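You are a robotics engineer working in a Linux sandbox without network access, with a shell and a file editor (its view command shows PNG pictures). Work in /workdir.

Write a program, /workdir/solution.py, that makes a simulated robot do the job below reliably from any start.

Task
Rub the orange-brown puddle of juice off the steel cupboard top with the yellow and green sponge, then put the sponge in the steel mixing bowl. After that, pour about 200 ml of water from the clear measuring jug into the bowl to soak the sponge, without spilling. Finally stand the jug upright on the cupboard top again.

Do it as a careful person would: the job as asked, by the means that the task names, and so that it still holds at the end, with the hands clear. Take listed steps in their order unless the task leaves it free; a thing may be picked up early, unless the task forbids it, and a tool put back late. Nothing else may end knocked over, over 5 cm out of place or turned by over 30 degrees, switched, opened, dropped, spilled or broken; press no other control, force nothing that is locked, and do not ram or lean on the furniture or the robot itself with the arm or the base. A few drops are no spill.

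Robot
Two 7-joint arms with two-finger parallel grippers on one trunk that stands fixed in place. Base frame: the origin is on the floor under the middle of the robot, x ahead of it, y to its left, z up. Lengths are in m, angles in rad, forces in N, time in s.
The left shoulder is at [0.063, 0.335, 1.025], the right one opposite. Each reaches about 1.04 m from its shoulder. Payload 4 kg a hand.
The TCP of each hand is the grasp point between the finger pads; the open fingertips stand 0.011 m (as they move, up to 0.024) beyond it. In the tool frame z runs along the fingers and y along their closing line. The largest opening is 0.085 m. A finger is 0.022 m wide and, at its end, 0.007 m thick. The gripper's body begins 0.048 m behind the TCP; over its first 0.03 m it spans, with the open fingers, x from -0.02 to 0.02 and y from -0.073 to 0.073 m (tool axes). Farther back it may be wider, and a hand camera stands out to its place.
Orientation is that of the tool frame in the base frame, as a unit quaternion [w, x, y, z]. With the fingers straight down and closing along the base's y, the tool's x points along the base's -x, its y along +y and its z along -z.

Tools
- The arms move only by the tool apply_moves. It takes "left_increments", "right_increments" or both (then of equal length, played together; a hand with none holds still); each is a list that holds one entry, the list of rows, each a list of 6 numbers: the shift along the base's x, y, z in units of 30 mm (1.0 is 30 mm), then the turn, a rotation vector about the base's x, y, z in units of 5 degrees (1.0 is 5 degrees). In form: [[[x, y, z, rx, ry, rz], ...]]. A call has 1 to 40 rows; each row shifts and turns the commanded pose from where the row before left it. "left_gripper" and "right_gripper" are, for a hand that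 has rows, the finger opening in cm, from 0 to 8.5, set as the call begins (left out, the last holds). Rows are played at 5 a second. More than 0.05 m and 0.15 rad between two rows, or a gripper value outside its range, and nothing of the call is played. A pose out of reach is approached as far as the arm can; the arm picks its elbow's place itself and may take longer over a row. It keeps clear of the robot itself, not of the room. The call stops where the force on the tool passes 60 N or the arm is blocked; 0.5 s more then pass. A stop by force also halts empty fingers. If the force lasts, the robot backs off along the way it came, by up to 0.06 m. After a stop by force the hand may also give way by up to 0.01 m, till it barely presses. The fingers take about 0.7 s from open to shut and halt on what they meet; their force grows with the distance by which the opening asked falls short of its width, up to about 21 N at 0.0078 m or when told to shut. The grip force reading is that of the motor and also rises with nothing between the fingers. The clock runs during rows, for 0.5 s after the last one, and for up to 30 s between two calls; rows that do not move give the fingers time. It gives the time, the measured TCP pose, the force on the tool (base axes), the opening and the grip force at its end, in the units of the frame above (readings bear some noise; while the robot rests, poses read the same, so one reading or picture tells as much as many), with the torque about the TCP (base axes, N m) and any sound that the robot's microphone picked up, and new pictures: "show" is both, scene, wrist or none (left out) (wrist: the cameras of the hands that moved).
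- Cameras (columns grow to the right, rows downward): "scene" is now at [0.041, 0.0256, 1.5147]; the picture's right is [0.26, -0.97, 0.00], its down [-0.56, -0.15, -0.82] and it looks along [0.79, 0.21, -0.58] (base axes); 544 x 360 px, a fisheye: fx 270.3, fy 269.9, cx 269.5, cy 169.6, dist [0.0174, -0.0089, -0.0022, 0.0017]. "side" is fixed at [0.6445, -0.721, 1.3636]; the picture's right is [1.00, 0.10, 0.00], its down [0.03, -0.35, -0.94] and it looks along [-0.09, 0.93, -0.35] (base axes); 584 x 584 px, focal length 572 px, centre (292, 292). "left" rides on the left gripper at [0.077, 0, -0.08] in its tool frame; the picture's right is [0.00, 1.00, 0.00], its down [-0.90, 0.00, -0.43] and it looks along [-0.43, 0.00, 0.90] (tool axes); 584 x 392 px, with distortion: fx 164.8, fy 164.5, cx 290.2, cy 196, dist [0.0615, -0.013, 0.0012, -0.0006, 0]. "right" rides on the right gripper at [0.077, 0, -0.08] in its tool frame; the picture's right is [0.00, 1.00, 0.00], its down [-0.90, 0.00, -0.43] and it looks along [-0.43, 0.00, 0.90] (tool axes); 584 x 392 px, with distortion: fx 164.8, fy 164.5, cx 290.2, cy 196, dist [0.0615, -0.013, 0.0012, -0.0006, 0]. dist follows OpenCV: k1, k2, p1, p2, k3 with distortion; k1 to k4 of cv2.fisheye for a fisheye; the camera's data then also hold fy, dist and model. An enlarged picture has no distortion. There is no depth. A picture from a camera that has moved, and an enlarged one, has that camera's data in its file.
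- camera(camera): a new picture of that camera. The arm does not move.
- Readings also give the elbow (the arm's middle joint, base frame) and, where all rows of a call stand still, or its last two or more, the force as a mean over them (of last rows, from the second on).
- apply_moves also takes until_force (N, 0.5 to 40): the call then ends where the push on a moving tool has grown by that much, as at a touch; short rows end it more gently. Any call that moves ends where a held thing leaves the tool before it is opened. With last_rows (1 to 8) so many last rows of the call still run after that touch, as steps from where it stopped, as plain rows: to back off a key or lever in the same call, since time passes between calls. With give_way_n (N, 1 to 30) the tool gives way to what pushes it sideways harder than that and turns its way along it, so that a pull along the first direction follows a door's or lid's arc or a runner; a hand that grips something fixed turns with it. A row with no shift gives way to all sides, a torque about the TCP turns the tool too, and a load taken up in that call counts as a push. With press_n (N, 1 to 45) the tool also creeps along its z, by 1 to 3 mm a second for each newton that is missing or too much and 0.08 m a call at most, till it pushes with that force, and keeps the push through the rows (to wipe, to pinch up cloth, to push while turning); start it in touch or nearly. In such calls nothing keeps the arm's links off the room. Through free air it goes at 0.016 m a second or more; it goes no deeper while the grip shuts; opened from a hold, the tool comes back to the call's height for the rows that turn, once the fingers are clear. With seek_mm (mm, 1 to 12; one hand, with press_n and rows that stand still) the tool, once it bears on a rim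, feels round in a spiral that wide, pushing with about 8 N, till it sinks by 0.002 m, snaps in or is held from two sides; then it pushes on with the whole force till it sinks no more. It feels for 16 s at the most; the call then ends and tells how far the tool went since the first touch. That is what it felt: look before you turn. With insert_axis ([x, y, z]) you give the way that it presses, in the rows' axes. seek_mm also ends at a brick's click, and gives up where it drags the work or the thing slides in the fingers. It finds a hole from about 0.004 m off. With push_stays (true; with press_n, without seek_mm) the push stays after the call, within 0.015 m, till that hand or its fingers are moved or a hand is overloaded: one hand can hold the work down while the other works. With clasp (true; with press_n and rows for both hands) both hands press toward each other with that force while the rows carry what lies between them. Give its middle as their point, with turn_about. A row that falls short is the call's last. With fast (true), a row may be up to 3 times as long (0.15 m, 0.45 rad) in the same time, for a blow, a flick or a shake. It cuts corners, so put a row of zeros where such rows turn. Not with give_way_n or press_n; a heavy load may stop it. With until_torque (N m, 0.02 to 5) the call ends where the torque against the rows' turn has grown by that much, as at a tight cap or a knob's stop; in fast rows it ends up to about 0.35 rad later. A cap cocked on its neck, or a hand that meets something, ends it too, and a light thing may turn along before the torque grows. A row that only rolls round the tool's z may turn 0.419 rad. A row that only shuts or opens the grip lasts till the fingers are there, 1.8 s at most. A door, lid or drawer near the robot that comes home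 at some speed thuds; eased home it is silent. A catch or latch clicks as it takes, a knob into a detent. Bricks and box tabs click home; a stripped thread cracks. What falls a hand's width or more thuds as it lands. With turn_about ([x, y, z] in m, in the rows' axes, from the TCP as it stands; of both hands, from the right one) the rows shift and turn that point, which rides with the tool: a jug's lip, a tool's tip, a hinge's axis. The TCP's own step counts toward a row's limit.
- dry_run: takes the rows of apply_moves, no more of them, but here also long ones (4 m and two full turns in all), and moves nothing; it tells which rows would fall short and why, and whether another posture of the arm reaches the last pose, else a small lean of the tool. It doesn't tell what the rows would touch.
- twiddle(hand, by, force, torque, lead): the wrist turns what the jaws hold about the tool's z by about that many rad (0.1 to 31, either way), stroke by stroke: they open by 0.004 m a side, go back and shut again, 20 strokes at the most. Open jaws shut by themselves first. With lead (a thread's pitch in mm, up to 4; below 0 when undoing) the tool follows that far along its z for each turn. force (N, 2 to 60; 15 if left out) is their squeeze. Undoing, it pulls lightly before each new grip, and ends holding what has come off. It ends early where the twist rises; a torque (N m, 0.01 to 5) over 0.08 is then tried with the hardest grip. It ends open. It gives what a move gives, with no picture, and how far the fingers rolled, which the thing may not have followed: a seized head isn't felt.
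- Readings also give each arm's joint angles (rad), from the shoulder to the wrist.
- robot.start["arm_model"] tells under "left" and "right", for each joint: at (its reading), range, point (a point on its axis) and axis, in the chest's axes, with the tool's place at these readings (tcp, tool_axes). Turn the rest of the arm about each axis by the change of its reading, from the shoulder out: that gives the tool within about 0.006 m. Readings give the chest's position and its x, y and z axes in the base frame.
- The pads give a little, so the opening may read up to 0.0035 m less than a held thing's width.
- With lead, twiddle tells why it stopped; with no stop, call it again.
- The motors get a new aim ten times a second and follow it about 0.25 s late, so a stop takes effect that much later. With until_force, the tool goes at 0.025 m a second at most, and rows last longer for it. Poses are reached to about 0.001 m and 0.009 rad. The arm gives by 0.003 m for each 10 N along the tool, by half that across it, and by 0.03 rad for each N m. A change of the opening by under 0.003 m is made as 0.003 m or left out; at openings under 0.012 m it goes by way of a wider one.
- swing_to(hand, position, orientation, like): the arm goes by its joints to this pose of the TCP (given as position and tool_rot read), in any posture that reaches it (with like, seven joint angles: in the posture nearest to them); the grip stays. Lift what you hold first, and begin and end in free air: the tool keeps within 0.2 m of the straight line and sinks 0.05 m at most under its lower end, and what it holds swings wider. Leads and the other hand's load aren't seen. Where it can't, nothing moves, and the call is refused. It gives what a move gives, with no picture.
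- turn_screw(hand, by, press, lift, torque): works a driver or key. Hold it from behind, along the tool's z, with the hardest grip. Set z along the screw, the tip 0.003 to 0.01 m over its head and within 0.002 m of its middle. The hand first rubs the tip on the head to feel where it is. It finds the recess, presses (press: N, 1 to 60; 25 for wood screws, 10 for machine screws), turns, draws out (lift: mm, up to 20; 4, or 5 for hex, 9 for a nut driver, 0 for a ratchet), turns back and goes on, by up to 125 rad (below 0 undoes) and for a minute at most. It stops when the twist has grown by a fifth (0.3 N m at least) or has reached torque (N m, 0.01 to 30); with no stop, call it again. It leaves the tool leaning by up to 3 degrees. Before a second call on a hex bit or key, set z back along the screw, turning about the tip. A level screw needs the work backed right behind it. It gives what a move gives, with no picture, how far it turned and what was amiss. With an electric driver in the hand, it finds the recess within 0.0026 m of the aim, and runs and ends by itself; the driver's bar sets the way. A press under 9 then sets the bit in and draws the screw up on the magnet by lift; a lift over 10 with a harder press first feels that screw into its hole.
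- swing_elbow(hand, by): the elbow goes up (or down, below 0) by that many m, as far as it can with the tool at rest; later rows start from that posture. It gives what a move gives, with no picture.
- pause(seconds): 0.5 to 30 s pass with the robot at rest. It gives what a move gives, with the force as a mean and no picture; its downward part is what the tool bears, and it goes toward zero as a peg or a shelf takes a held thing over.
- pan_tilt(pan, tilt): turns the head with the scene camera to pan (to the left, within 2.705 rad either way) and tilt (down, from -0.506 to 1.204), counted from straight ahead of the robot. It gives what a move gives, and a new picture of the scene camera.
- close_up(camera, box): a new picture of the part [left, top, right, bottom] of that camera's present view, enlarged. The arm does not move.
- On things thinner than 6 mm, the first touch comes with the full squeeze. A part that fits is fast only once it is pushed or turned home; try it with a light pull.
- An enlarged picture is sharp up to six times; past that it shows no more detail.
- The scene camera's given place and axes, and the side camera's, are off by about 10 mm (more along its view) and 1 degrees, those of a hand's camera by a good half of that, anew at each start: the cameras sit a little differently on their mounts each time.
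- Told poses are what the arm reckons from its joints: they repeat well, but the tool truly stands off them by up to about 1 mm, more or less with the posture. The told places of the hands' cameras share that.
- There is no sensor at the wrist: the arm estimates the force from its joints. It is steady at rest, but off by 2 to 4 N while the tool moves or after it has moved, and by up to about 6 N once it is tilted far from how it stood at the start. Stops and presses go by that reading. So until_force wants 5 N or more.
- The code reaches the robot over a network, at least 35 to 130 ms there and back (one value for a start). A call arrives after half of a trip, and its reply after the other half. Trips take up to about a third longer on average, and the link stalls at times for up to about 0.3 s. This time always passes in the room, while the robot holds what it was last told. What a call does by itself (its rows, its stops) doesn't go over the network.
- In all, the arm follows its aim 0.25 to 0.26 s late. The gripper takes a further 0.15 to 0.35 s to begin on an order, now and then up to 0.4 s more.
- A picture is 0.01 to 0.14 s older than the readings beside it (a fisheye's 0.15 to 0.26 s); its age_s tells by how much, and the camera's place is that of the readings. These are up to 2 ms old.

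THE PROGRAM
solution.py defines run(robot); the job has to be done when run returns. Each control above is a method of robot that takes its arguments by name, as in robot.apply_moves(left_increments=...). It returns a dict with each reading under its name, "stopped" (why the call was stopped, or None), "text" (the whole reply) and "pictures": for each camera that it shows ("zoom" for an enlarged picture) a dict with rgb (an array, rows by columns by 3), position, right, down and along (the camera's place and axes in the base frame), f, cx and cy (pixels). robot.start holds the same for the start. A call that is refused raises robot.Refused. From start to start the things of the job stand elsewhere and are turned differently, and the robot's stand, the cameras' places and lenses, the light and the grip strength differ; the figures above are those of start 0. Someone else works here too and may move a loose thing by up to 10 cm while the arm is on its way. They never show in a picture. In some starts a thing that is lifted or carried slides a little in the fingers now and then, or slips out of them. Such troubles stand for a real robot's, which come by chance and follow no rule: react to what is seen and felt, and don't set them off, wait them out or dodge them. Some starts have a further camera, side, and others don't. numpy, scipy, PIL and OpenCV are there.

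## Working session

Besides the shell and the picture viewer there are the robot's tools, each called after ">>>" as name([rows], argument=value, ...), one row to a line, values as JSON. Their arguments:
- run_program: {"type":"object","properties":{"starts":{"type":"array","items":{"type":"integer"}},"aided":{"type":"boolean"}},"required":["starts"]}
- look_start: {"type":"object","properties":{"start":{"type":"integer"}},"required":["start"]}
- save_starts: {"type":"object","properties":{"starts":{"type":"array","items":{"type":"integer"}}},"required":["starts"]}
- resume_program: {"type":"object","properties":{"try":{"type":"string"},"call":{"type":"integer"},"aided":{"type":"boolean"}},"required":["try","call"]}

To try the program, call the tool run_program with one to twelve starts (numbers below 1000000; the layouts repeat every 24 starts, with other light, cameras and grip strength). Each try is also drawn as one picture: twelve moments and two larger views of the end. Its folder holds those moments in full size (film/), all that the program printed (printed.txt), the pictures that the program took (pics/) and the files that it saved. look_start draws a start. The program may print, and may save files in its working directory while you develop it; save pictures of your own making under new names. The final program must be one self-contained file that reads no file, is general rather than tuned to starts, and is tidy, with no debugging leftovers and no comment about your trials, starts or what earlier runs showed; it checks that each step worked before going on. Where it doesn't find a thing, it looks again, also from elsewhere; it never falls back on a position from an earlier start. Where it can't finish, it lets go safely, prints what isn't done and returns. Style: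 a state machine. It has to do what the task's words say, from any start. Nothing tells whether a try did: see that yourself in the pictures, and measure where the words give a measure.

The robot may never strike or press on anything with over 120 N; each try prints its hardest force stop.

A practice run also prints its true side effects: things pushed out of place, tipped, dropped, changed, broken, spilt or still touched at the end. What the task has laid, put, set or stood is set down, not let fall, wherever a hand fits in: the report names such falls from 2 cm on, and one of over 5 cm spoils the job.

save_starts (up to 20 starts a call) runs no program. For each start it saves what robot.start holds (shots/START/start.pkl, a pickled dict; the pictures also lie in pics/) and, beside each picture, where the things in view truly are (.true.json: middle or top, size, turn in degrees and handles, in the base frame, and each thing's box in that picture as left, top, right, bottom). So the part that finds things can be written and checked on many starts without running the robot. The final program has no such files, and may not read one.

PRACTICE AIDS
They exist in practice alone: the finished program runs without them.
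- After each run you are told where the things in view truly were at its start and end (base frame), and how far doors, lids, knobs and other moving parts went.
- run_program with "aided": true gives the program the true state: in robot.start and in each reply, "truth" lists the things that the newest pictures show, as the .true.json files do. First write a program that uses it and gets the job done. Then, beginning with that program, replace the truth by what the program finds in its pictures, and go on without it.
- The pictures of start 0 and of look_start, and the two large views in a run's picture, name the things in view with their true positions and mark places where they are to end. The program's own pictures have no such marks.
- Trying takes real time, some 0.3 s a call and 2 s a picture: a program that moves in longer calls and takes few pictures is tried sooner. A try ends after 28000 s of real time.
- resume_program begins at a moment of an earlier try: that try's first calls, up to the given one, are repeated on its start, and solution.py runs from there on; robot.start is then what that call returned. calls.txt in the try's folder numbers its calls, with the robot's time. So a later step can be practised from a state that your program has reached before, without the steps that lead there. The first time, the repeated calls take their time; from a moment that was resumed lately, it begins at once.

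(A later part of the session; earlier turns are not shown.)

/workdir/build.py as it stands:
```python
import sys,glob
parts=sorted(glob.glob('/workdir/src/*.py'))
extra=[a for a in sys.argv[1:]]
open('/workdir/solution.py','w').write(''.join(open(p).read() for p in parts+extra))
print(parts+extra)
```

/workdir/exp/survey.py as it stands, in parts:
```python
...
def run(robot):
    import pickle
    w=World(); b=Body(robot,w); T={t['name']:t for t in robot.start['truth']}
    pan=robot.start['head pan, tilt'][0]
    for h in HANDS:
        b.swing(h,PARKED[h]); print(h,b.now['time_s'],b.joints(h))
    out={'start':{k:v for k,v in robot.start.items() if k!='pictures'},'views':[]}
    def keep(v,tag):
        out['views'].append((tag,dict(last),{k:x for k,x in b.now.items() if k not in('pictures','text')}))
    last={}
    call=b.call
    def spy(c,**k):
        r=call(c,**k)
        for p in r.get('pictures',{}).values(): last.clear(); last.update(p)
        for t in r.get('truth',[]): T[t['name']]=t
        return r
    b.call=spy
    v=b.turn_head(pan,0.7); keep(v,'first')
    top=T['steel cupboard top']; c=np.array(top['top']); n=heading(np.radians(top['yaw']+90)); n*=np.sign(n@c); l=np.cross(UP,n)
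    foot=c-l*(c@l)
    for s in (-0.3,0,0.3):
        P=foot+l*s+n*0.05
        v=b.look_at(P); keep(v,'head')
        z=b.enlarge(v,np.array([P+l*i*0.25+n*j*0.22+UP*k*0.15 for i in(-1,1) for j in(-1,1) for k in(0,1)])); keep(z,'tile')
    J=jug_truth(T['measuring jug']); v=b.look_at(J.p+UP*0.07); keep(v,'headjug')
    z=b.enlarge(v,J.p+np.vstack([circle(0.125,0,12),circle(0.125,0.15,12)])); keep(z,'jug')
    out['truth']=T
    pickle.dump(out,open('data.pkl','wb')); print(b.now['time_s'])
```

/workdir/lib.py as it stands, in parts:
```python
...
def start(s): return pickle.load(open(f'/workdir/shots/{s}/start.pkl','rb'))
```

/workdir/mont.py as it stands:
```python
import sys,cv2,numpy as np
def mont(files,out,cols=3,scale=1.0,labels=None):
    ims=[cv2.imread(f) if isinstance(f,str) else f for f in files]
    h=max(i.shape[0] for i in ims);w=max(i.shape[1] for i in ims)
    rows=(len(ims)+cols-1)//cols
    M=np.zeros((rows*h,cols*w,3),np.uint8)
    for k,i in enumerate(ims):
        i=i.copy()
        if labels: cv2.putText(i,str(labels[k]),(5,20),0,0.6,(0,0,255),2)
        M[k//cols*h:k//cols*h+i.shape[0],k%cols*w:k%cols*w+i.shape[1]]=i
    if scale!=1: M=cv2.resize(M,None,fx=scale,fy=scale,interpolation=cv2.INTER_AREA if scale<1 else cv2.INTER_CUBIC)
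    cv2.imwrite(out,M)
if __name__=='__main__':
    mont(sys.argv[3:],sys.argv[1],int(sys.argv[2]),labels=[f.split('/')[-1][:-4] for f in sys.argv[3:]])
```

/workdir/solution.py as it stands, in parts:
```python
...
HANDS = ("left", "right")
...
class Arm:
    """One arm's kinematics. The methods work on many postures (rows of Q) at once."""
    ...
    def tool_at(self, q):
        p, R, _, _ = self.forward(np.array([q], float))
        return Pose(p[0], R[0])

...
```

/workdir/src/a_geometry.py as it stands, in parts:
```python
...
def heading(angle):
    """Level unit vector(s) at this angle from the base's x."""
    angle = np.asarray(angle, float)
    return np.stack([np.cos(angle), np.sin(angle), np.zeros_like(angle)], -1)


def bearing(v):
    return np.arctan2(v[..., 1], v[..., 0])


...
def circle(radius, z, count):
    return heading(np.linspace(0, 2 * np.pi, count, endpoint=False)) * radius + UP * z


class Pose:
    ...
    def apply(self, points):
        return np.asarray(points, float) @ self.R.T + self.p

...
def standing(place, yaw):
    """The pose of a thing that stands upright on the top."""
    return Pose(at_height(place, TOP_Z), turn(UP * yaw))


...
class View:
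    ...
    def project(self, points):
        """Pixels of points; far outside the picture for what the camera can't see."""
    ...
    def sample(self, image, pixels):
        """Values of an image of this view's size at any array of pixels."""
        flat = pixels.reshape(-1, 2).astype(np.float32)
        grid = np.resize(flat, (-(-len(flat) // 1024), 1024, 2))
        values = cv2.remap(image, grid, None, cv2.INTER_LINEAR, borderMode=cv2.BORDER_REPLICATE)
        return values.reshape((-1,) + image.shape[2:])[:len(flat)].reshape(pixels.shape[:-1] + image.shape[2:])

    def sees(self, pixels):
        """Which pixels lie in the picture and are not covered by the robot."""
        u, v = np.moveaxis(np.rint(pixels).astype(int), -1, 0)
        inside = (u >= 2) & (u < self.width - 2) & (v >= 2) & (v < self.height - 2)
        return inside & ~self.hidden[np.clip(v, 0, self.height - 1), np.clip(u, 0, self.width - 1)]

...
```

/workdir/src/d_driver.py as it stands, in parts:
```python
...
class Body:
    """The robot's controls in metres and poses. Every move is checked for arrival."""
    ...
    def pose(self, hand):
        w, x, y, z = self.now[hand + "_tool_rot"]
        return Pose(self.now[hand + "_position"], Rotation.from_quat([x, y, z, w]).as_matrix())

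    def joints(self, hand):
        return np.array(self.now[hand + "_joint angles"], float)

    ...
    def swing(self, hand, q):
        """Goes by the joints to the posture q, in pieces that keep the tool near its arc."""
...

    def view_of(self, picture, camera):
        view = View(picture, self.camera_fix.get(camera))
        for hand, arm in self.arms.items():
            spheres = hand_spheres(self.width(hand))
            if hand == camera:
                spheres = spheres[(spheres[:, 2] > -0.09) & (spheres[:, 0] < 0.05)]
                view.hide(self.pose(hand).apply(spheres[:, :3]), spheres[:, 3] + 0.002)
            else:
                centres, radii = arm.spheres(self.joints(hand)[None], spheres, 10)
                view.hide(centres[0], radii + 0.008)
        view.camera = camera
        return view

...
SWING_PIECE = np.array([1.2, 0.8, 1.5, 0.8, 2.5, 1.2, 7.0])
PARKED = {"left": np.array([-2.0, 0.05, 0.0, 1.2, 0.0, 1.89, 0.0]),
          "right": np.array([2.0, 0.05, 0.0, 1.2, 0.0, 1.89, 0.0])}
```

View /workdir/runs/011_start0/film.png

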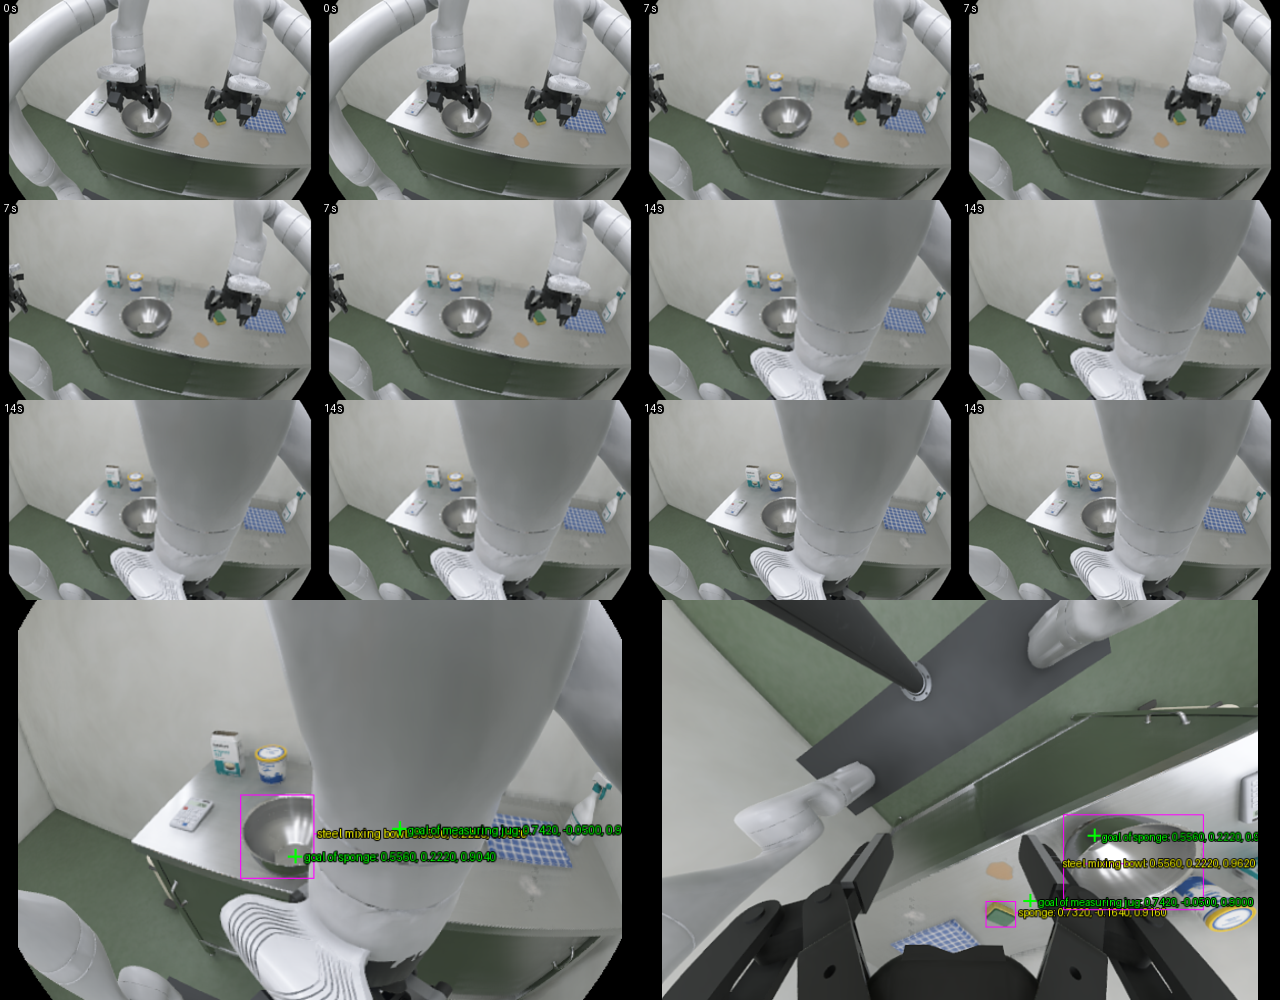

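```bash
cd /workdir && python3 - <<'EOF'
import re
s=open('src/d_driver.py').read()
s=s[:s.index('PARKED = {')]+'PARKED = {"left": [2.0, 0.05, 0, 1.2, 0, 1.89, 0], "right": [-2.0, 0.05, 0, 1.2, 0, 1.89, 0]}\n'
s=s.replace('''    def view_of(self''','''    def park(self, hand):
        self.swing(hand, PARKED[hand] * self.arms[hand].sign)

    def view_of(self''')
open('src/d_driver.py','w').write(s)
s=open('exp/survey.py').read()
s=s.replace("b.swing(h,PARKED[h]); print(h,b.now['time_s'],b.joints(h))","b.park(h)")
open('exp/survey.py','w').write(s)
EOF
python3 build.py exp/survey.py && python3 -c "
from solution import *
import lib
st=lib.start(0)
for h in HANDS:
    a=Arm(st,h); print(a.sign,a.tool_at(PARKED[h]*a.sign).p)"
```

```text
['/workdir/src/a_geometry.py', '/workdir/src/c_planning.py', '/workdir/src/d_driver.py', 'exp/survey.py']
[-1.  1.  1.  1.  1.  1.  1.] [-0.07189724  0.62127565  1.23470809]
[ 1.  1. -1.  1. -1.  1. -1.] [-0.0719569  -0.62160014  1.23472019]
```

>>> run_program(starts=[9], aided=true)

```text
start 9: the program ran to its end; ended at 25 s after 13 calls; force stops 0; side effects: none; picture: runs/012_start9/film.png
truly, at the start (base frame, m): sponge middle [0.823, 0.358, 0.916]; bowl top [0.243, 0.677, 0.904], turned 30.0 degrees; measuring jug middle [0.829, 0.598, 0.972], turned 99.0 degrees; steel mixing bowl middle [0.243, 0.677, 0.962], turned 30.0 degrees; steel cupboard top top [0.631, 0.489, 0.9], turned -45.0 degrees
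truly, at the end (base frame, m): sponge middle [0.823, 0.358, 0.916]; bowl top [0.243, 0.677, 0.904], turned 30.0 degrees; measuring jug middle [0.829, 0.598, 0.972], turned 99.0 degrees; steel mixing bowl middle [0.243, 0.677, 0.962], turned 30.0 degrees; steel cupboard top top [0.631, 0.489, 0.9], turned -45.0 degrees; calculator middle [0.084, 0.875, 0.91], turned -45.0 degrees
25.3
```

>>> run_program(starts=[0,1,2,3,4,5,6,7,8,10,11,16], aided=true)

```text
start 0: the program ran to its end; ended at 26 s after 15 calls; force stops 0; side effects: none; picture: runs/013_start0/film.png
truly, at the start (base frame, m): sponge middle [0.732, -0.164, 0.916]; bowl top [0.556, 0.222, 0.904], turned 169.0 degrees; measuring jug middle [0.869, 0.178, 0.972], turned -50.0 degrees; steel mixing bowl middle [0.556, 0.222, 0.962], turned 169.0 degrees; steel cupboard top top [0.742, -0.05, 0.9], turned -90.0 degrees
truly, at the end (base frame, m): sponge middle [0.732, -0.164, 0.916]; bowl top [0.556, 0.222, 0.904], turned 169.0 degrees; measuring jug middle [0.869, 0.178, 0.972], turned -50.0 degrees; steel mixing bowl middle [0.556, 0.222, 0.962], turned 169.0 degrees; steel cupboard top top [0.742, -0.05, 0.9], turned -90.0 degrees
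25.9

start 1: the program ran to its end; ended at 27 s after 15 calls; force stops 0; side effects: none; picture: runs/013_start1/film.png
truly, at the start (base frame, m): sponge middle [0.7, -0.267, 0.916]; bowl top [0.643, 0.258, 0.904], turned -84.0 degrees; measuring jug middle [0.941, 0.119, 0.972], turned 154.0 degrees; steel mixing bowl middle [0.643, 0.258, 0.962], turned -84.0 degrees; steel cupboard top top [0.742, -0.05, 0.9], turned -90.0 degrees
truly, at the end (base frame, m): sponge middle [0.7, -0.267, 0.916]; bowl top [0.643, 0.258, 0.904], turned -84.0 degrees; measuring jug middle [0.941, 0.119, 0.972], turned 154.0 degrees; steel mixing bowl middle [0.643, 0.258, 0.962], turned -84.0 degrees; steel cupboard top top [0.742, -0.05, 0.9], turned -90.0 degrees
26.7

start 2: the program ran to its end; ended at 26 s after 15 calls; force stops 0; side effects: none; picture: runs/013_start2/film.png
truly, at the start (base frame, m): sponge middle [0.531, -0.474, 0.916]; bowl top [0.669, 0.153, 0.904], turned 162.0 degrees; measuring jug middle [0.964, -0.145, 0.972], turned -81.0 degrees; steel mixing bowl middle [0.669, 0.153, 0.962], turned 162.0 degrees; steel cupboard top top [0.792, -0.1, 0.9], turned -90.0 degrees
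truly, at the end (base frame, m): sponge middle [0.531, -0.474, 0.916]; bowl top [0.669, 0.153, 0.904], turned 162.0 degrees; measuring jug middle [0.964, -0.145, 0.972], turned -81.0 degrees; steel mixing bowl middle [0.669, 0.153, 0.962], turned 162.0 degrees; steel cupboard top top [0.792, -0.1, 0.9], turned -90.0 degrees
26.2

start 3: the program ran to its end; ended at 28 s after 15 calls; force stops 0; side effects: none; picture: runs/013_start3/film.png
truly, at the start (base frame, m): sponge middle [0.554, -0.475, 0.916]; bowl top [0.559, 0.208, 0.904], turned -11.0 degrees; measuring jug middle [0.964, -0.159, 0.972], turned 27.0 degrees; steel mixing bowl middle [0.559, 0.208, 0.962], turned -11.0 degrees; steel cupboard top top [0.742, -0.1, 0.9], turned -90.0 degrees
truly, at the end (base frame, m): sponge middle [0.554, -0.475, 0.916]; bowl top [0.559, 0.208, 0.904], turned -11.0 degrees; measuring jug middle [0.964, -0.159, 0.972], turned 27.0 degrees; steel mixing bowl middle [0.559, 0.208, 0.962], turned -11.0 degrees; steel cupboard top top [0.742, -0.1, 0.9], turned -90.0 degrees
27.3

start 4: the program ran to its end; ended at 28 s after 15 calls; force stops 0; side effects: none; picture: runs/013_start4/film.png
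truly, at the start (base frame, m): sponge middle [0.696, -0.339, 0.916]; bowl top [0.645, 0.295, 0.904], turned 17.0 degrees; measuring jug middle [0.794, -0.111, 0.972], turned 156.0 degrees; steel mixing bowl middle [0.645, 0.295, 0.962], turned 17.0 degrees; steel cupboard top top [0.792, -0.1, 0.9], turned -90.0 degrees
truly, at the end (base frame, m): sponge middle [0.696, -0.339, 0.916]; bowl top [0.645, 0.295, 0.904], turned 17.0 degrees; measuring jug middle [0.794, -0.111, 0.972], turned 156.0 degrees; steel mixing bowl middle [0.645, 0.295, 0.962], turned 17.0 degrees; steel cupboard top top [0.792, -0.1, 0.9], turned -90.0 degrees
27.7

start 5: the program ran to its end; ended at 26 s after 14 calls; force stops 0; side effects: none; picture: runs/013_start5/film.png
truly, at the start (base frame, m): sponge middle [0.785, -0.239, 0.916]; bowl top [0.601, 0.27, 0.904], turned -7.0 degrees; measuring jug middle [0.85, 0.031, 0.972], turned 112.0 degrees; steel mixing bowl middle [0.601, 0.27, 0.962], turned -7.0 degrees; steel cupboard top top [0.742, -0.05, 0.9], turned -90.0 degrees
truly, at the end (base frame, m): sponge middle [0.785, -0.239, 0.916]; bowl top [0.601, 0.27, 0.904], turned -7.0 degrees; measuring jug middle [0.85, 0.031, 0.972], turned 112.0 degrees; steel mixing bowl middle [0.601, 0.27, 0.962], turned -7.0 degrees; steel cupboard top top [0.742, -0.05, 0.9], turned -90.0 degrees
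26.1

start 6: the program ran to its end; ended at 27 s after 15 calls; force stops 0; side effects: none; picture: runs/013_start6/film.png
truly, at the start (base frame, m): sponge middle [0.486, -0.219, 0.916]; bowl top [0.649, 0.309, 0.904], turned 18.0 degrees; measuring jug middle [0.769, -0.154, 0.972], turned -98.0 degrees; steel mixing bowl middle [0.649, 0.309, 0.962], turned 18.0 degrees; steel cupboard top top [0.742, -0.05, 0.9], turned -90.0 degrees
truly, at the end (base frame, m): sponge middle [0.486, -0.219, 0.916]; bowl top [0.649, 0.309, 0.904], turned 18.0 degrees; measuring jug middle [0.769, -0.154, 0.972], turned -98.0 degrees; steel mixing bowl middle [0.649, 0.309, 0.962], turned 18.0 degrees; steel cupboard top top [0.742, -0.05, 0.9], turned -90.0 degrees
27.0

start 7: the program ran to its end; ended at 26 s after 14 calls; force stops 0; side effects: none; picture: runs/013_start7/film.png
truly, at the start (base frame, m): sponge middle [0.61, -0.32, 0.916]; bowl top [0.582, 0.26, 0.904], turned 50.0 degrees; measuring jug middle [0.878, -0.207, 0.972], turned 155.0 degrees; steel mixing bowl middle [0.582, 0.26, 0.962], turned 50.0 degrees; steel cupboard top top [0.742, -0.05, 0.9], turned -90.0 degrees
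truly, at the end (base frame, m): sponge middle [0.61, -0.32, 0.916]; bowl top [0.582, 0.26, 0.904], turned 50.0 degrees; measuring jug middle [0.878, -0.207, 0.972], turned 155.0 degrees; steel mixing bowl middle [0.582, 0.26, 0.962], turned 50.0 degrees; steel cupboard top top [0.742, -0.05, 0.9], turned -90.0 degrees
26.0

start 8: the program ran to its end; ended at 26 s after 14 calls; force stops 0; side effects: none; picture: runs/013_start8/film.png
truly, at the start (base frame, m): sponge middle [0.782, -0.199, 0.916]; bowl top [0.633, 0.38, 0.904], turned -60.0 degrees; measuring jug middle [0.842, -0.004, 0.972], turned 139.0 degrees; steel mixing bowl middle [0.633, 0.38, 0.962], turned -60.0 degrees; steel cupboard top top [0.792, 0.0, 0.9], turned -90.0 degrees; spray bottle trigger middle [0.861, -0.68, 1.125], turned to -0.0 degrees (shut 0.0, open 20.0)
truly, at the end (base frame, m): sponge middle [0.782, -0.199, 0.916]; bowl top [0.633, 0.38, 0.904], turned -60.0 degrees; measuring jug middle [0.842, -0.004, 0.972], turned 139.0 degrees; steel mixing bowl middle [0.633, 0.38, 0.962], turned -60.0 degrees; steel cupboard top top [0.792, 0.0, 0.9], turned -90.0 degrees
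truly, parts that move: spray bottle trigger turns from 0 (shut) to 20 (open) degrees: -0 at the start, -0 to -0 on the way, -0 at the end
25.8

start 10: the program ran to its end; ended at 28 s after 15 calls; force stops 0; side effects: none; picture: runs/013_start10/film.png
truly, at the start (base frame, m): sponge middle [0.547, -0.25, 0.916]; measuring jug middle [0.719, -0.135, 0.972], turned -62.0 degrees; steel mixing bowl middle [0.619, 0.409, 0.962], turned 98.0 degrees; steel cupboard top top [0.742, 0.0, 0.9], turned -90.0 degrees
truly, at the end (base frame, m): sponge middle [0.547, -0.25, 0.916]; measuring jug middle [0.719, -0.135, 0.972], turned -62.0 degrees; steel mixing bowl middle [0.619, 0.409, 0.962], turned 98.0 degrees; steel cupboard top top [0.742, 0.0, 0.9], turned -90.0 degrees
27.9

start 11: the program ran to its end; ended at 27 s after 15 calls; force stops 0; side effects: none; picture: runs/013_start11/film.png
truly, at the start (base frame, m): sponge middle [0.527, -0.414, 0.916]; measuring jug middle [0.866, -0.236, 0.972], turned -137.0 degrees; steel mixing bowl middle [0.701, 0.283, 0.962], turned -101.0 degrees; steel cupboard top top [0.742, -0.1, 0.9], turned -90.0 degrees
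truly, at the end (base frame, m): sponge middle [0.527, -0.414, 0.916]; measuring jug middle [0.866, -0.236, 0.972], turned -137.0 degrees; steel mixing bowl middle [0.701, 0.283, 0.962], turned -101.0 degrees; steel cupboard top top [0.742, -0.1, 0.9], turned -90.0 degrees
26.8

start 16: the program ran to its end; ended at 26 s after 13 calls; force stops 0; side effects: none; picture: runs/013_start16/film.png
truly, at the start (base frame, m): sponge middle [0.465, -0.592, 0.916]; measuring jug middle [0.626, -0.8, 0.972], turned 139.0 degrees; steel mixing bowl middle [0.709, -0.213, 0.962], turned 167.0 degrees; steel cupboard top top [0.525, -0.595, 0.9], turned -135.0 degrees
truly, at the end (base frame, m): sponge middle [0.465, -0.592, 0.916]; measuring jug middle [0.626, -0.8, 0.972], turned 139.0 degrees; steel mixing bowl middle [0.709, -0.213, 0.962], turned 167.0 degrees; steel cupboard top top [0.525, -0.595, 0.9], turned -135.0 degrees
26.0
```

>>> run_program(starts=[12,13,14,15,17,18,19,20,21,22,23,33], aided=true)

```text
start 12: the program ran to its end; ended at 30 s after 16 calls; force stops 0; side effects: none; picture: runs/014_start12/film.png
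truly, at the start (base frame, m): sponge middle [0.56, -0.3, 0.916]; measuring jug middle [0.941, -0.079, 0.972], turned -50.0 degrees; steel mixing bowl middle [0.705, 0.345, 0.962], turned -178.0 degrees; steel cupboard top top [0.792, 0.0, 0.9], turned -90.0 degrees
truly, at the end (base frame, m): sponge middle [0.56, -0.3, 0.916]; measuring jug middle [0.941, -0.079, 0.972], turned -50.0 degrees; steel mixing bowl middle [0.705, 0.345, 0.962], turned -178.0 degrees; steel cupboard top top [0.792, 0.0, 0.9], turned -90.0 degrees
30.3

start 13: the program ran to its end; ended at 25 s after 13 calls; force stops 0; side effects: none; picture: runs/014_start13/film.png
truly, at the start (base frame, m): sponge middle [0.664, -0.197, 0.916]; bowl top [0.628, 0.191, 0.904], turned 34.0 degrees; measuring jug middle [0.928, -0.262, 0.972], turned -166.0 degrees; steel mixing bowl middle [0.628, 0.191, 0.962], turned 34.0 degrees; steel cupboard top top [0.792, -0.05, 0.9], turned -90.0 degrees
truly, at the end (base frame, m): sponge middle [0.664, -0.197, 0.916]; bowl top [0.628, 0.191, 0.904], turned 34.0 degrees; measuring jug middle [0.928, -0.262, 0.972], turned -166.0 degrees; steel mixing bowl middle [0.628, 0.191, 0.962], turned 34.0 degrees; steel cupboard top top [0.792, -0.05, 0.9], turned -90.0 degrees
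24.5

start 14: the program ran to its end; ended at 30 s after 14 calls; force stops 0; side effects: none; picture: runs/014_start14/film.png
truly, at the start (base frame, m): sponge middle [0.804, -0.231, 0.916]; bowl top [0.587, 0.351, 0.904], turned -74.0 degrees; measuring jug middle [0.961, -0.034, 0.972], turned -101.0 degrees; steel mixing bowl middle [0.587, 0.351, 0.962], turned -74.0 degrees; steel cupboard top top [0.742, 0.0, 0.9], turned -90.0 degrees
truly, at the end (base frame, m): sponge middle [0.804, -0.231, 0.916]; bowl top [0.587, 0.351, 0.904], turned -74.0 degrees; measuring jug middle [0.961, -0.034, 0.972], turned -101.0 degrees; steel mixing bowl middle [0.587, 0.351, 0.962], turned -74.0 degrees; steel cupboard top top [0.742, 0.0, 0.9], turned -90.0 degrees
30.0

start 15: the program ran to its end; ended at 27 s after 15 calls; force stops 0; side effects: none; picture: runs/014_start15/film.png
truly, at the start (base frame, m): sponge middle [0.528, -0.303, 0.916]; bowl top [0.591, 0.274, 0.904], turned 170.0 degrees; measuring jug middle [0.898, -0.091, 0.972], turned 121.0 degrees; steel mixing bowl middle [0.591, 0.274, 0.962], turned 170.0 degrees; steel cupboard top top [0.742, -0.05, 0.9], turned -90.0 degrees
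truly, at the end (base frame, m): sponge middle [0.528, -0.303, 0.916]; bowl top [0.591, 0.274, 0.904], turned 170.0 degrees; measuring jug middle [0.898, -0.091, 0.972], turned 121.0 degrees; steel mixing bowl middle [0.591, 0.274, 0.962], turned 170.0 degrees; steel cupboard top top [0.742, -0.05, 0.9], turned -90.0 degrees
27.1

start 17: the program ran to its end; ended at 26 s after 14 calls; force stops 0; side effects: none; picture: runs/014_start17/film.png
truly, at the start (base frame, m): sponge middle [0.781, -0.314, 0.916]; bowl top [0.634, 0.323, 0.904], turned -151.0 degrees; measuring jug middle [0.718, -0.129, 0.972], turned -48.0 degrees; steel mixing bowl middle [0.634, 0.323, 0.962], turned -151.0 degrees; steel cupboard top top [0.742, -0.1, 0.9], turned -90.0 degrees
truly, at the end (base frame, m): sponge middle [0.781, -0.314, 0.916]; bowl top [0.634, 0.323, 0.904], turned -151.0 degrees; measuring jug middle [0.718, -0.129, 0.972], turned -48.0 degrees; steel mixing bowl middle [0.634, 0.323, 0.962], turned -151.0 degrees; steel cupboard top top [0.742, -0.1, 0.9], turned -90.0 degrees
26.1

start 18: the program ran to its end; ended at 26 s after 14 calls; force stops 0; side effects: none; picture: runs/014_start18/film.png
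truly, at the start (base frame, m): sponge middle [0.713, -0.111, 0.916]; bowl top [0.574, 0.16, 0.904], turned 147.0 degrees; measuring jug middle [0.923, -0.102, 0.972], turned -180.0 degrees; steel mixing bowl middle [0.574, 0.16, 0.962], turned 147.0 degrees; steel cupboard top top [0.742, -0.1, 0.9], turned -90.0 degrees
truly, at the end (base frame, m): sponge middle [0.713, -0.111, 0.916]; bowl top [0.574, 0.16, 0.904], turned 147.0 degrees; measuring jug middle [0.923, -0.102, 0.972], turned -180.0 degrees; steel mixing bowl middle [0.574, 0.16, 0.962], turned 147.0 degrees; steel cupboard top top [0.742, -0.1, 0.9], turned -90.0 degrees
25.6

start 19: the program crashed; ended at 20 s after 6 calls; force stops 0; side effects: none; picture: runs/014_start19/film.png
truly, at the start (base frame, m): sponge middle [0.613, -0.355, 0.916]; bowl top [0.632, 0.343, 0.904], turned -77.0 degrees; measuring jug middle [0.763, -0.049, 0.972], turned 5.0 degrees; steel mixing bowl middle [0.632, 0.343, 0.962], turned -77.0 degrees
truly, at the end (base frame, m): sponge middle [0.613, -0.355, 0.916]; bowl top [0.632, 0.343, 0.904], turned -77.0 degrees; measuring jug middle [0.763, -0.049, 0.972], turned 5.0 degrees; steel mixing bowl middle [0.632, 0.343, 0.962], turned -77.0 degrees
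Traceback (most recent call last):
  File "solution.py", line 570, in run
    top=T['steel cupboard top']; c=np.array(top['top']); n=heading(np.radians(top['yaw']+90)); n*=np.sign(n@c); l=np.cross(UP,n)
        ~^^^^^^^^^^^^^^^^^^^^^^
KeyError: 'steel cupboard top'

start 20: the program ran to its end; ended at 28 s after 15 calls; force stops 0; side effects: none; picture: runs/014_start20/film.png
truly, at the start (base frame, m): sponge middle [0.655, 0.041, 0.916]; measuring jug middle [0.86, 0.035, 0.972], turned 165.0 degrees; steel mixing bowl middle [0.68, 0.298, 0.962], turned -95.0 degrees; steel cupboard top top [0.742, 0.0, 0.9], turned -90.0 degrees
truly, at the end (base frame, m): sponge middle [0.655, 0.041, 0.916]; measuring jug middle [0.86, 0.035, 0.972], turned 165.0 degrees; steel mixing bowl middle [0.68, 0.298, 0.962], turned -95.0 degrees; steel cupboard top top [0.742, 0.0, 0.9], turned -90.0 degrees
27.6

start 21: the program ran to its end; ended at 26 s after 15 calls; force stops 0; side effects: none; picture: runs/014_start21/film.png
truly, at the start (base frame, m): sponge middle [0.745, -0.241, 0.916]; bowl top [0.576, 0.202, 0.904], turned -122.0 degrees; measuring jug middle [0.93, -0.078, 0.972], turned -44.0 degrees; steel mixing bowl middle [0.576, 0.202, 0.962], turned -122.0 degrees; steel cupboard top top [0.742, -0.05, 0.9], turned -90.0 degrees
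truly, at the end (base frame, m): sponge middle [0.745, -0.241, 0.916]; bowl top [0.576, 0.202, 0.904], turned -122.0 degrees; measuring jug middle [0.93, -0.078, 0.972], turned -44.0 degrees; steel mixing bowl middle [0.576, 0.202, 0.962], turned -122.0 degrees; steel cupboard top top [0.742, -0.05, 0.9], turned -90.0 degrees
26.3

start 22: the program ran to its end; ended at 28 s after 15 calls; force stops 0; side effects: none; picture: runs/014_start22/film.png
truly, at the start (base frame, m): sponge middle [0.698, 0.014, 0.916]; bowl top [0.586, 0.311, 0.904], turned 18.0 degrees; measuring jug middle [0.872, -0.065, 0.972], turned 57.0 degrees; steel mixing bowl middle [0.586, 0.311, 0.962], turned 18.0 degrees; steel cupboard top top [0.742, -0.05, 0.9], turned -90.0 degrees
truly, at the end (base frame, m): sponge middle [0.698, 0.014, 0.916]; bowl top [0.586, 0.311, 0.904], turned 18.0 degrees; measuring jug middle [0.872, -0.065, 0.972], turned 57.0 degrees; steel mixing bowl middle [0.586, 0.311, 0.962], turned 18.0 degrees; steel cupboard top top [0.742, -0.05, 0.9], turned -90.0 degrees
28.1

start 23: the program ran to its end; ended at 28 s after 15 calls; force stops 0; side effects: none; picture: runs/014_start23/film.png
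truly, at the start (base frame, m): sponge middle [0.574, -0.243, 0.916]; measuring jug middle [0.829, -0.035, 0.972], turned 86.0 degrees; steel mixing bowl middle [0.665, 0.27, 0.962], turned -25.0 degrees; steel cupboard top top [0.742, -0.05, 0.9], turned -90.0 degrees
truly, at the end (base frame, m): sponge middle [0.574, -0.243, 0.916]; measuring jug middle [0.829, -0.035, 0.972], turned 86.0 degrees; steel mixing bowl middle [0.665, 0.27, 0.962], turned -25.0 degrees; steel cupboard top top [0.742, -0.05, 0.9], turned -90.0 degrees
28.1

start 33: the program ran to its end; ended at 29 s after 14 calls; force stops 0; side effects: none; picture: runs/014_start33/film.png
truly, at the start (base frame, m): sponge middle [0.823, 0.358, 0.916]; bowl top [0.243, 0.677, 0.904], turned 30.0 degrees; measuring jug middle [0.829, 0.598, 0.972], turned 99.0 degrees; steel mixing bowl middle [0.243, 0.677, 0.962], turned 30.0 degrees; steel cupboard top top [0.631, 0.489, 0.9], turned -45.0 degrees
truly, at the end (base frame, m): sponge middle [0.823, 0.358, 0.916]; bowl top [0.243, 0.677, 0.904], turned 30.0 degrees; measuring jug middle [0.829, 0.598, 0.972], turned 99.0 degrees; steel mixing bowl middle [0.243, 0.677, 0.962], turned 30.0 degrees; steel cupboard top top [0.631, 0.489, 0.9], turned -45.0 degrees; calculator middle [0.083, 0.875, 0.91], turned -45.0 degrees
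28.6
```

```bash
cd /workdir && ls runs/012_start9 runs/012_start9/pics && python3 mont.py v/m.png 3 runs/012_start9/pics/*.png
```

```text
runs/012_start9:
calls.txt
data.pkl
film
film.png
pics
printed.txt
solution.py

runs/012_start9/pics:
000_left.json
000_left.png
000_right.json
000_right.png
000_scene.json
000_scene.png
000_side.json
000_side.png
007_scene.json
007_scene.png
008_scene.json
008_scene.png
009_zoom.json
009_zoom.png
010_scene.json
010_scene.png
011_zoom.json
011_zoom.png
012_scene.json
012_scene.png
013_zoom.json
013_zoom.png
014_scene.json
014_scene.png
015_zoom.json
015_zoom.png
```

```bash
cd /workdir && python3 - <<'EOF'
from mont import mont
fs=['runs/012_start9/pics/%s.png'%n for n in('007_scene','010_scene','015_zoom')]+['runs/013_start16/pics/%s.png'%n for n in('007_scene','010_scene','015_zoom')]
import glob
p=sorted(glob.glob('runs/013_start1/pics/0[01]*_[sz][co]*.png'))
print(p)
mont(fs+[p[4],p[5],p[-1]],'v/m.png',3,0.9)
EOF
```

```text
['runs/013_start1/pics/000_scene.png', 'runs/013_start1/pics/010_scene.png', 'runs/013_start1/pics/011_scene.png', 'runs/013_start1/pics/012_zoom.png', 'runs/013_start1/pics/013_scene.png', 'runs/013_start1/pics/014_zoom.png', 'runs/013_start1/pics/015_scene.png', 'runs/013_start1/pics/016_zoom.png', 'runs/013_start1/pics/017_scene.png', 'runs/013_start1/pics/018_zoom.png']
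```

View /workdir/v/m.png

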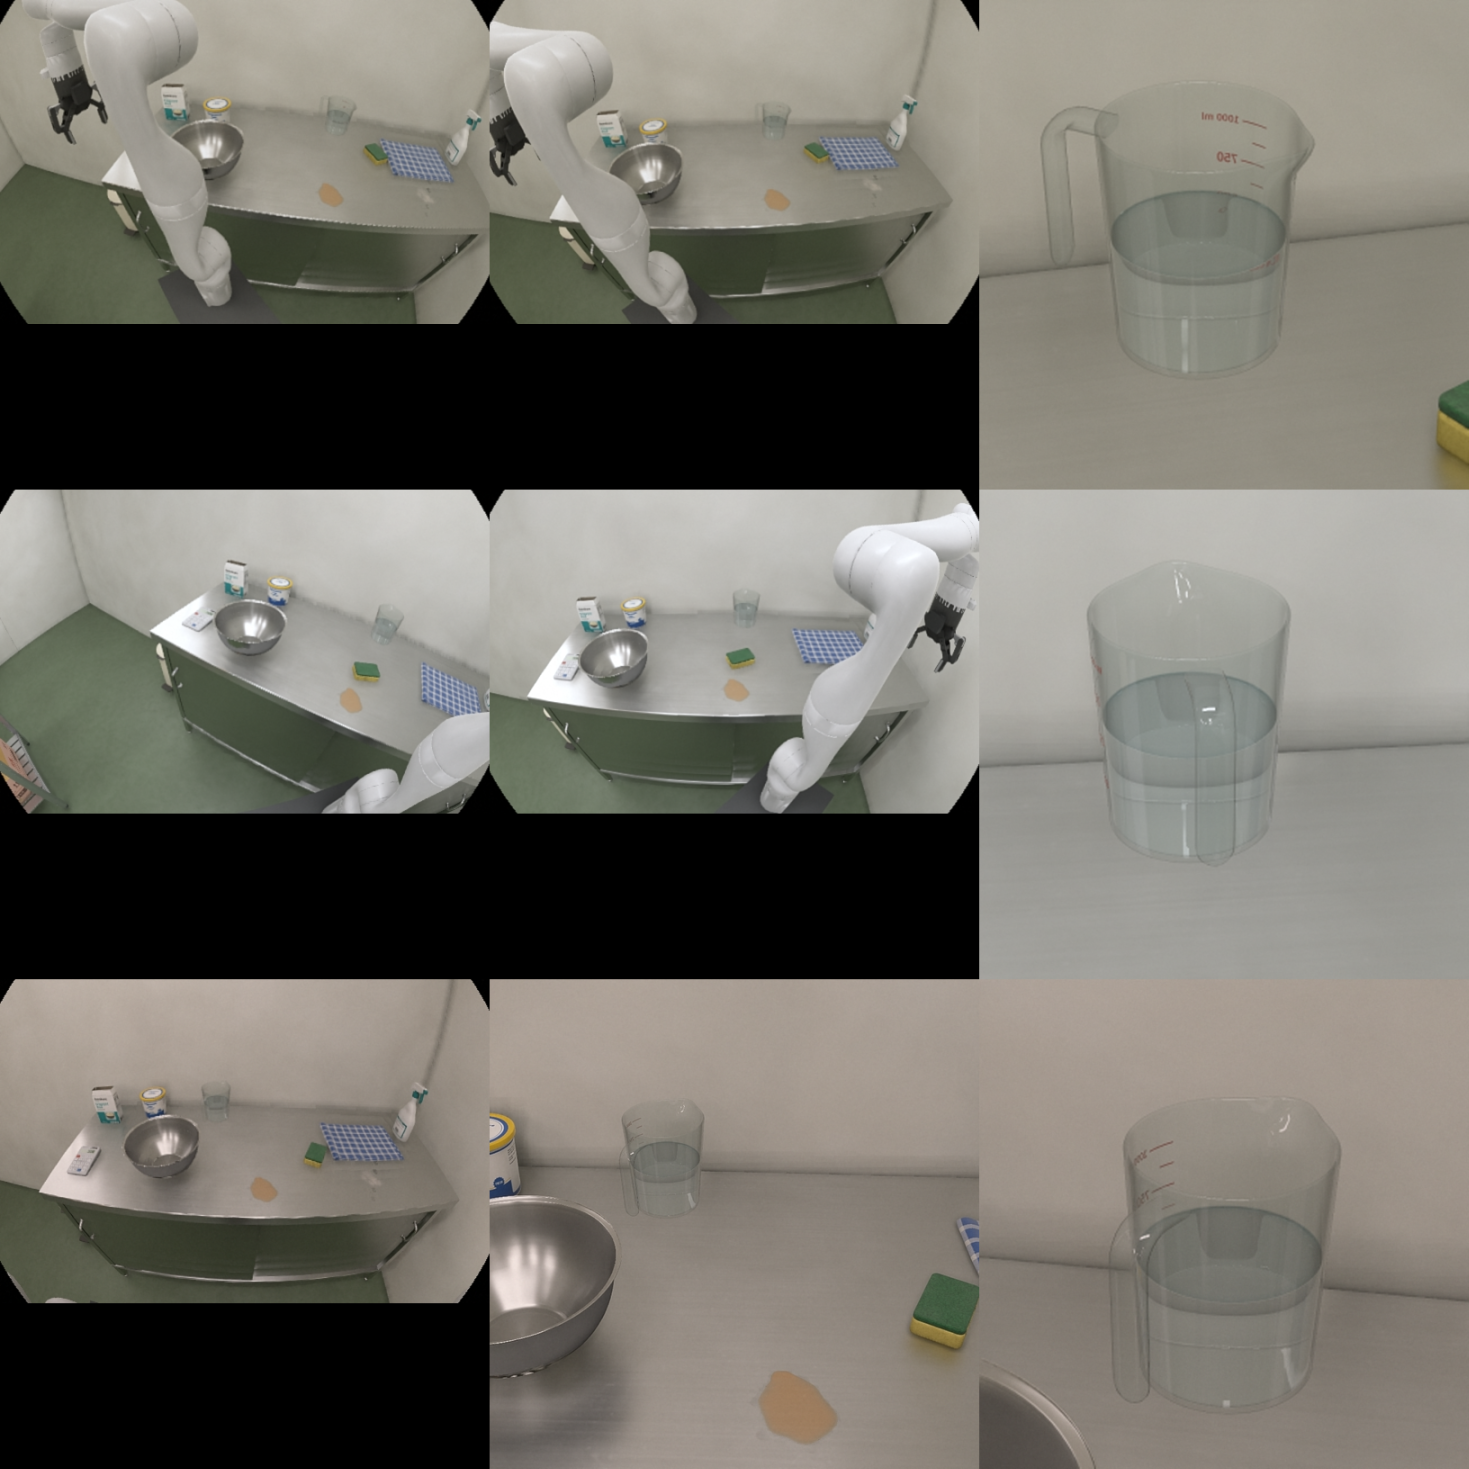

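```bash
cd /workdir && cat > data.py <<'EOF'
import pickle,glob,sys,importlib,types,numpy as np
def mod(*extra):
    src=''.join(open(p).read() for p in sorted(glob.glob('/workdir/src/*.py'))+list(extra))
    open('/workdir/_all.py','w').write(src)
    sys.modules.pop('_all',None)
    return importlib.import_module('_all')
class Fake:
    def __init__(s,start): s.start=start
def survey(M):
    out={}
    for f in sorted(glob.glob('/workdir/runs/01[234]_start*/data.pkl')):
        s=int(f.split('start')[1].split('/')[0]); d=pickle.load(open(f,'rb'))
        b=M.Body(Fake(d['start']),None); V={}
        for tag,pic,now in d['views']:
            b.now=now; V.setdefault(tag,[]).append(b.view_of(pic,'scene'))
        out[s]=(V,d['truth'],d['start'])
    return dict(sorted(out.items()))
def jug_truth(M,t):
    a=np.radians(t['yaw']); return M.standing(np.array(t['handles'][0])-0.0945*M.heading(a), a+np.pi)
def top_truth(M,t):
    c=np.array(t['top']); n=M.heading(np.radians(t['yaw']+90)); n*=np.sign(n@c)
    return M.standing(c-n*0.288,M.bearing(n))
EOF
cat > exp/v1.py <<'EOF'
import sys; sys.path.insert(0,'/workdir')
import data,cv2,numpy as np
from mont import mont
M=data.mod(); D=data.survey(M)
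ims=[]
for s in (1,9,16,4,8,20):
    V,T,_=D[s]; v=V['first'][0]; top=data.top_truth(M,T['steel cupboard top'])
    a,b=np.meshgrid(np.arange(0.8,-0.3,-0.004),np.arange(1.1,-1.1,-0.004),indexing='ij')
    P=top.apply(np.stack([a,b,0*a],-1)); px=v.project(P); im=v.sample(v.rgb,px).copy(); im[~v.sees(px)]//=3
    cv2.rectangle(im,(int((1.1-.795)/.004),int((0.8-.576)/.004)),(int((1.1+.795)/.004),200),(255,0,0),1)
    ims.append(im[:,:,::-1])
mont(ims,'v/m.png',2,1.3)
EOF
python3 exp/v1.py
```

```text
(no output)
```

View /workdir/v/m.png

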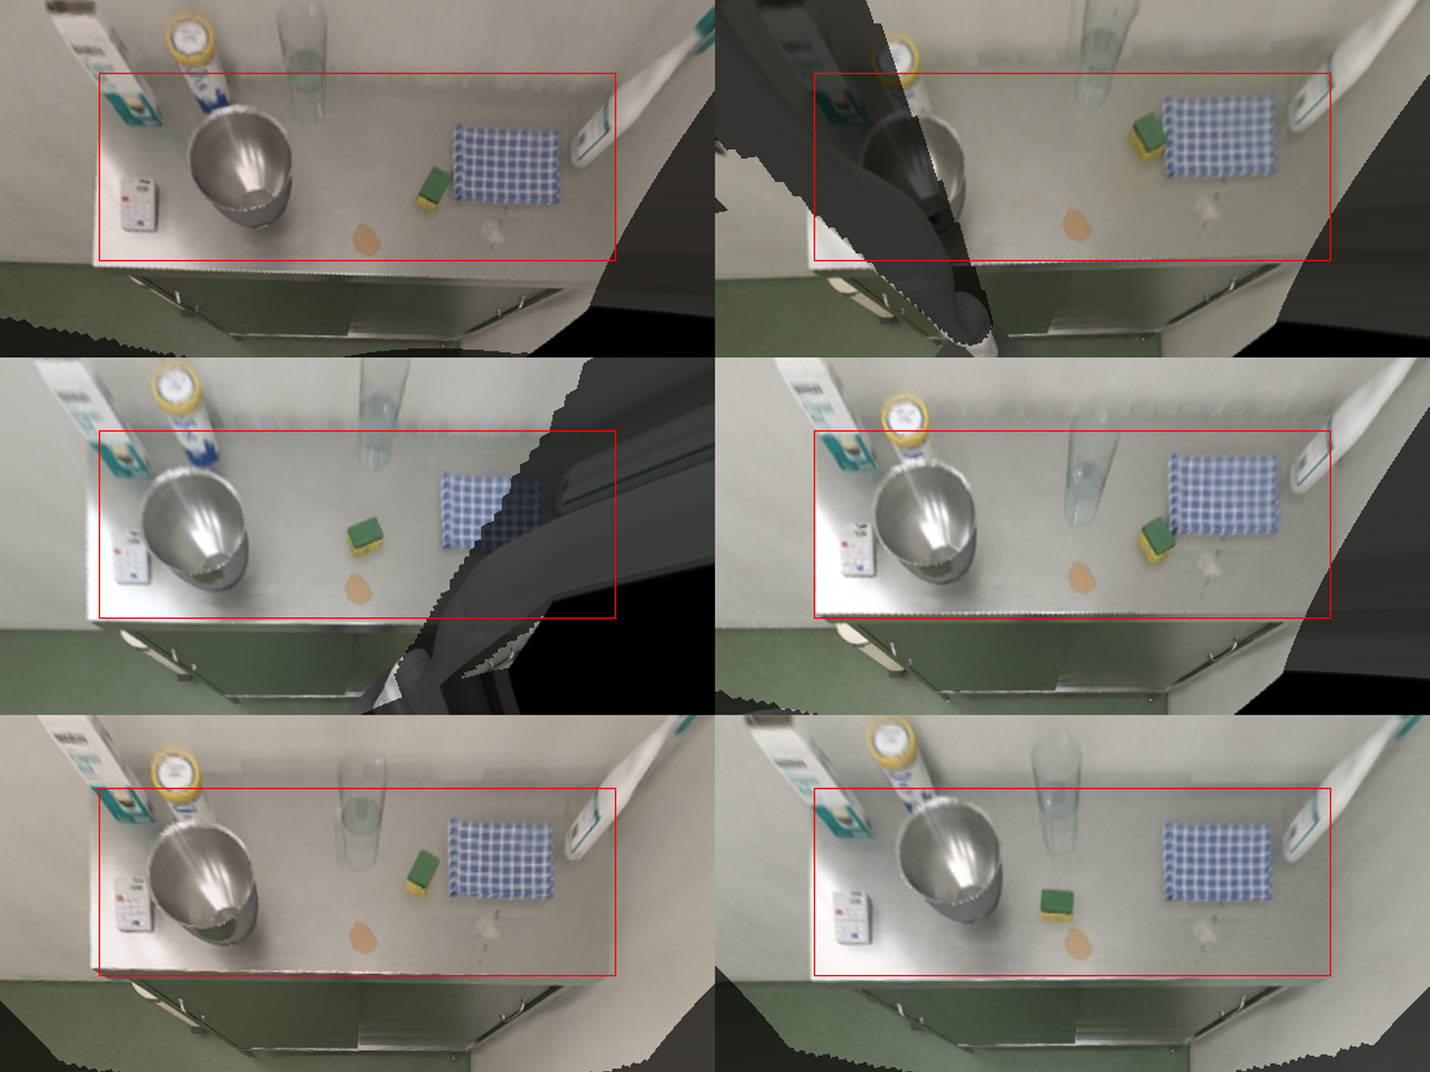

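```bash
cd /workdir && cat > exp/v2.py <<'EOF'
import sys; sys.path.insert(0,'/workdir')
import data,cv2,numpy as np,lib
from mont import mont
M=data.mod()
ims=[]
for s,h in ((0,'right'),(3,'left'),(7,'right'),(12,'right')):
    st=lib.start(s); b=M.Body(data.Fake(st),None); v=b.view_of(st['pictures'][h],h); T=b.pose(h)
    x0,y0,k=120,205,4
    im=cv2.resize(v.rgb[y0:y0+150,x0:x0+340,::-1],None,fx=k,fy=k,interpolation=cv2.INTER_CUBIC)
    im=(255*(im/255.)**0.6).astype(np.uint8)
    for side in(-1,1):
        for x in(-0.011,0.011):
            for y in(0.0425,0.0495):
                for z in(0.011,-0.026):
                    p=(v.project(T.apply([x,side*y,z]))-[x0,y0]+0.5)*k
                    cv2.circle(im,tuple(p.astype(int)),2,(0,0,255) if z>0 else (0,255,0),-1)
    ims.append(im)
mont(ims[:3],'v/m.png',1)
EOF
python3 exp/v2.py
```

```text
(no output)
```

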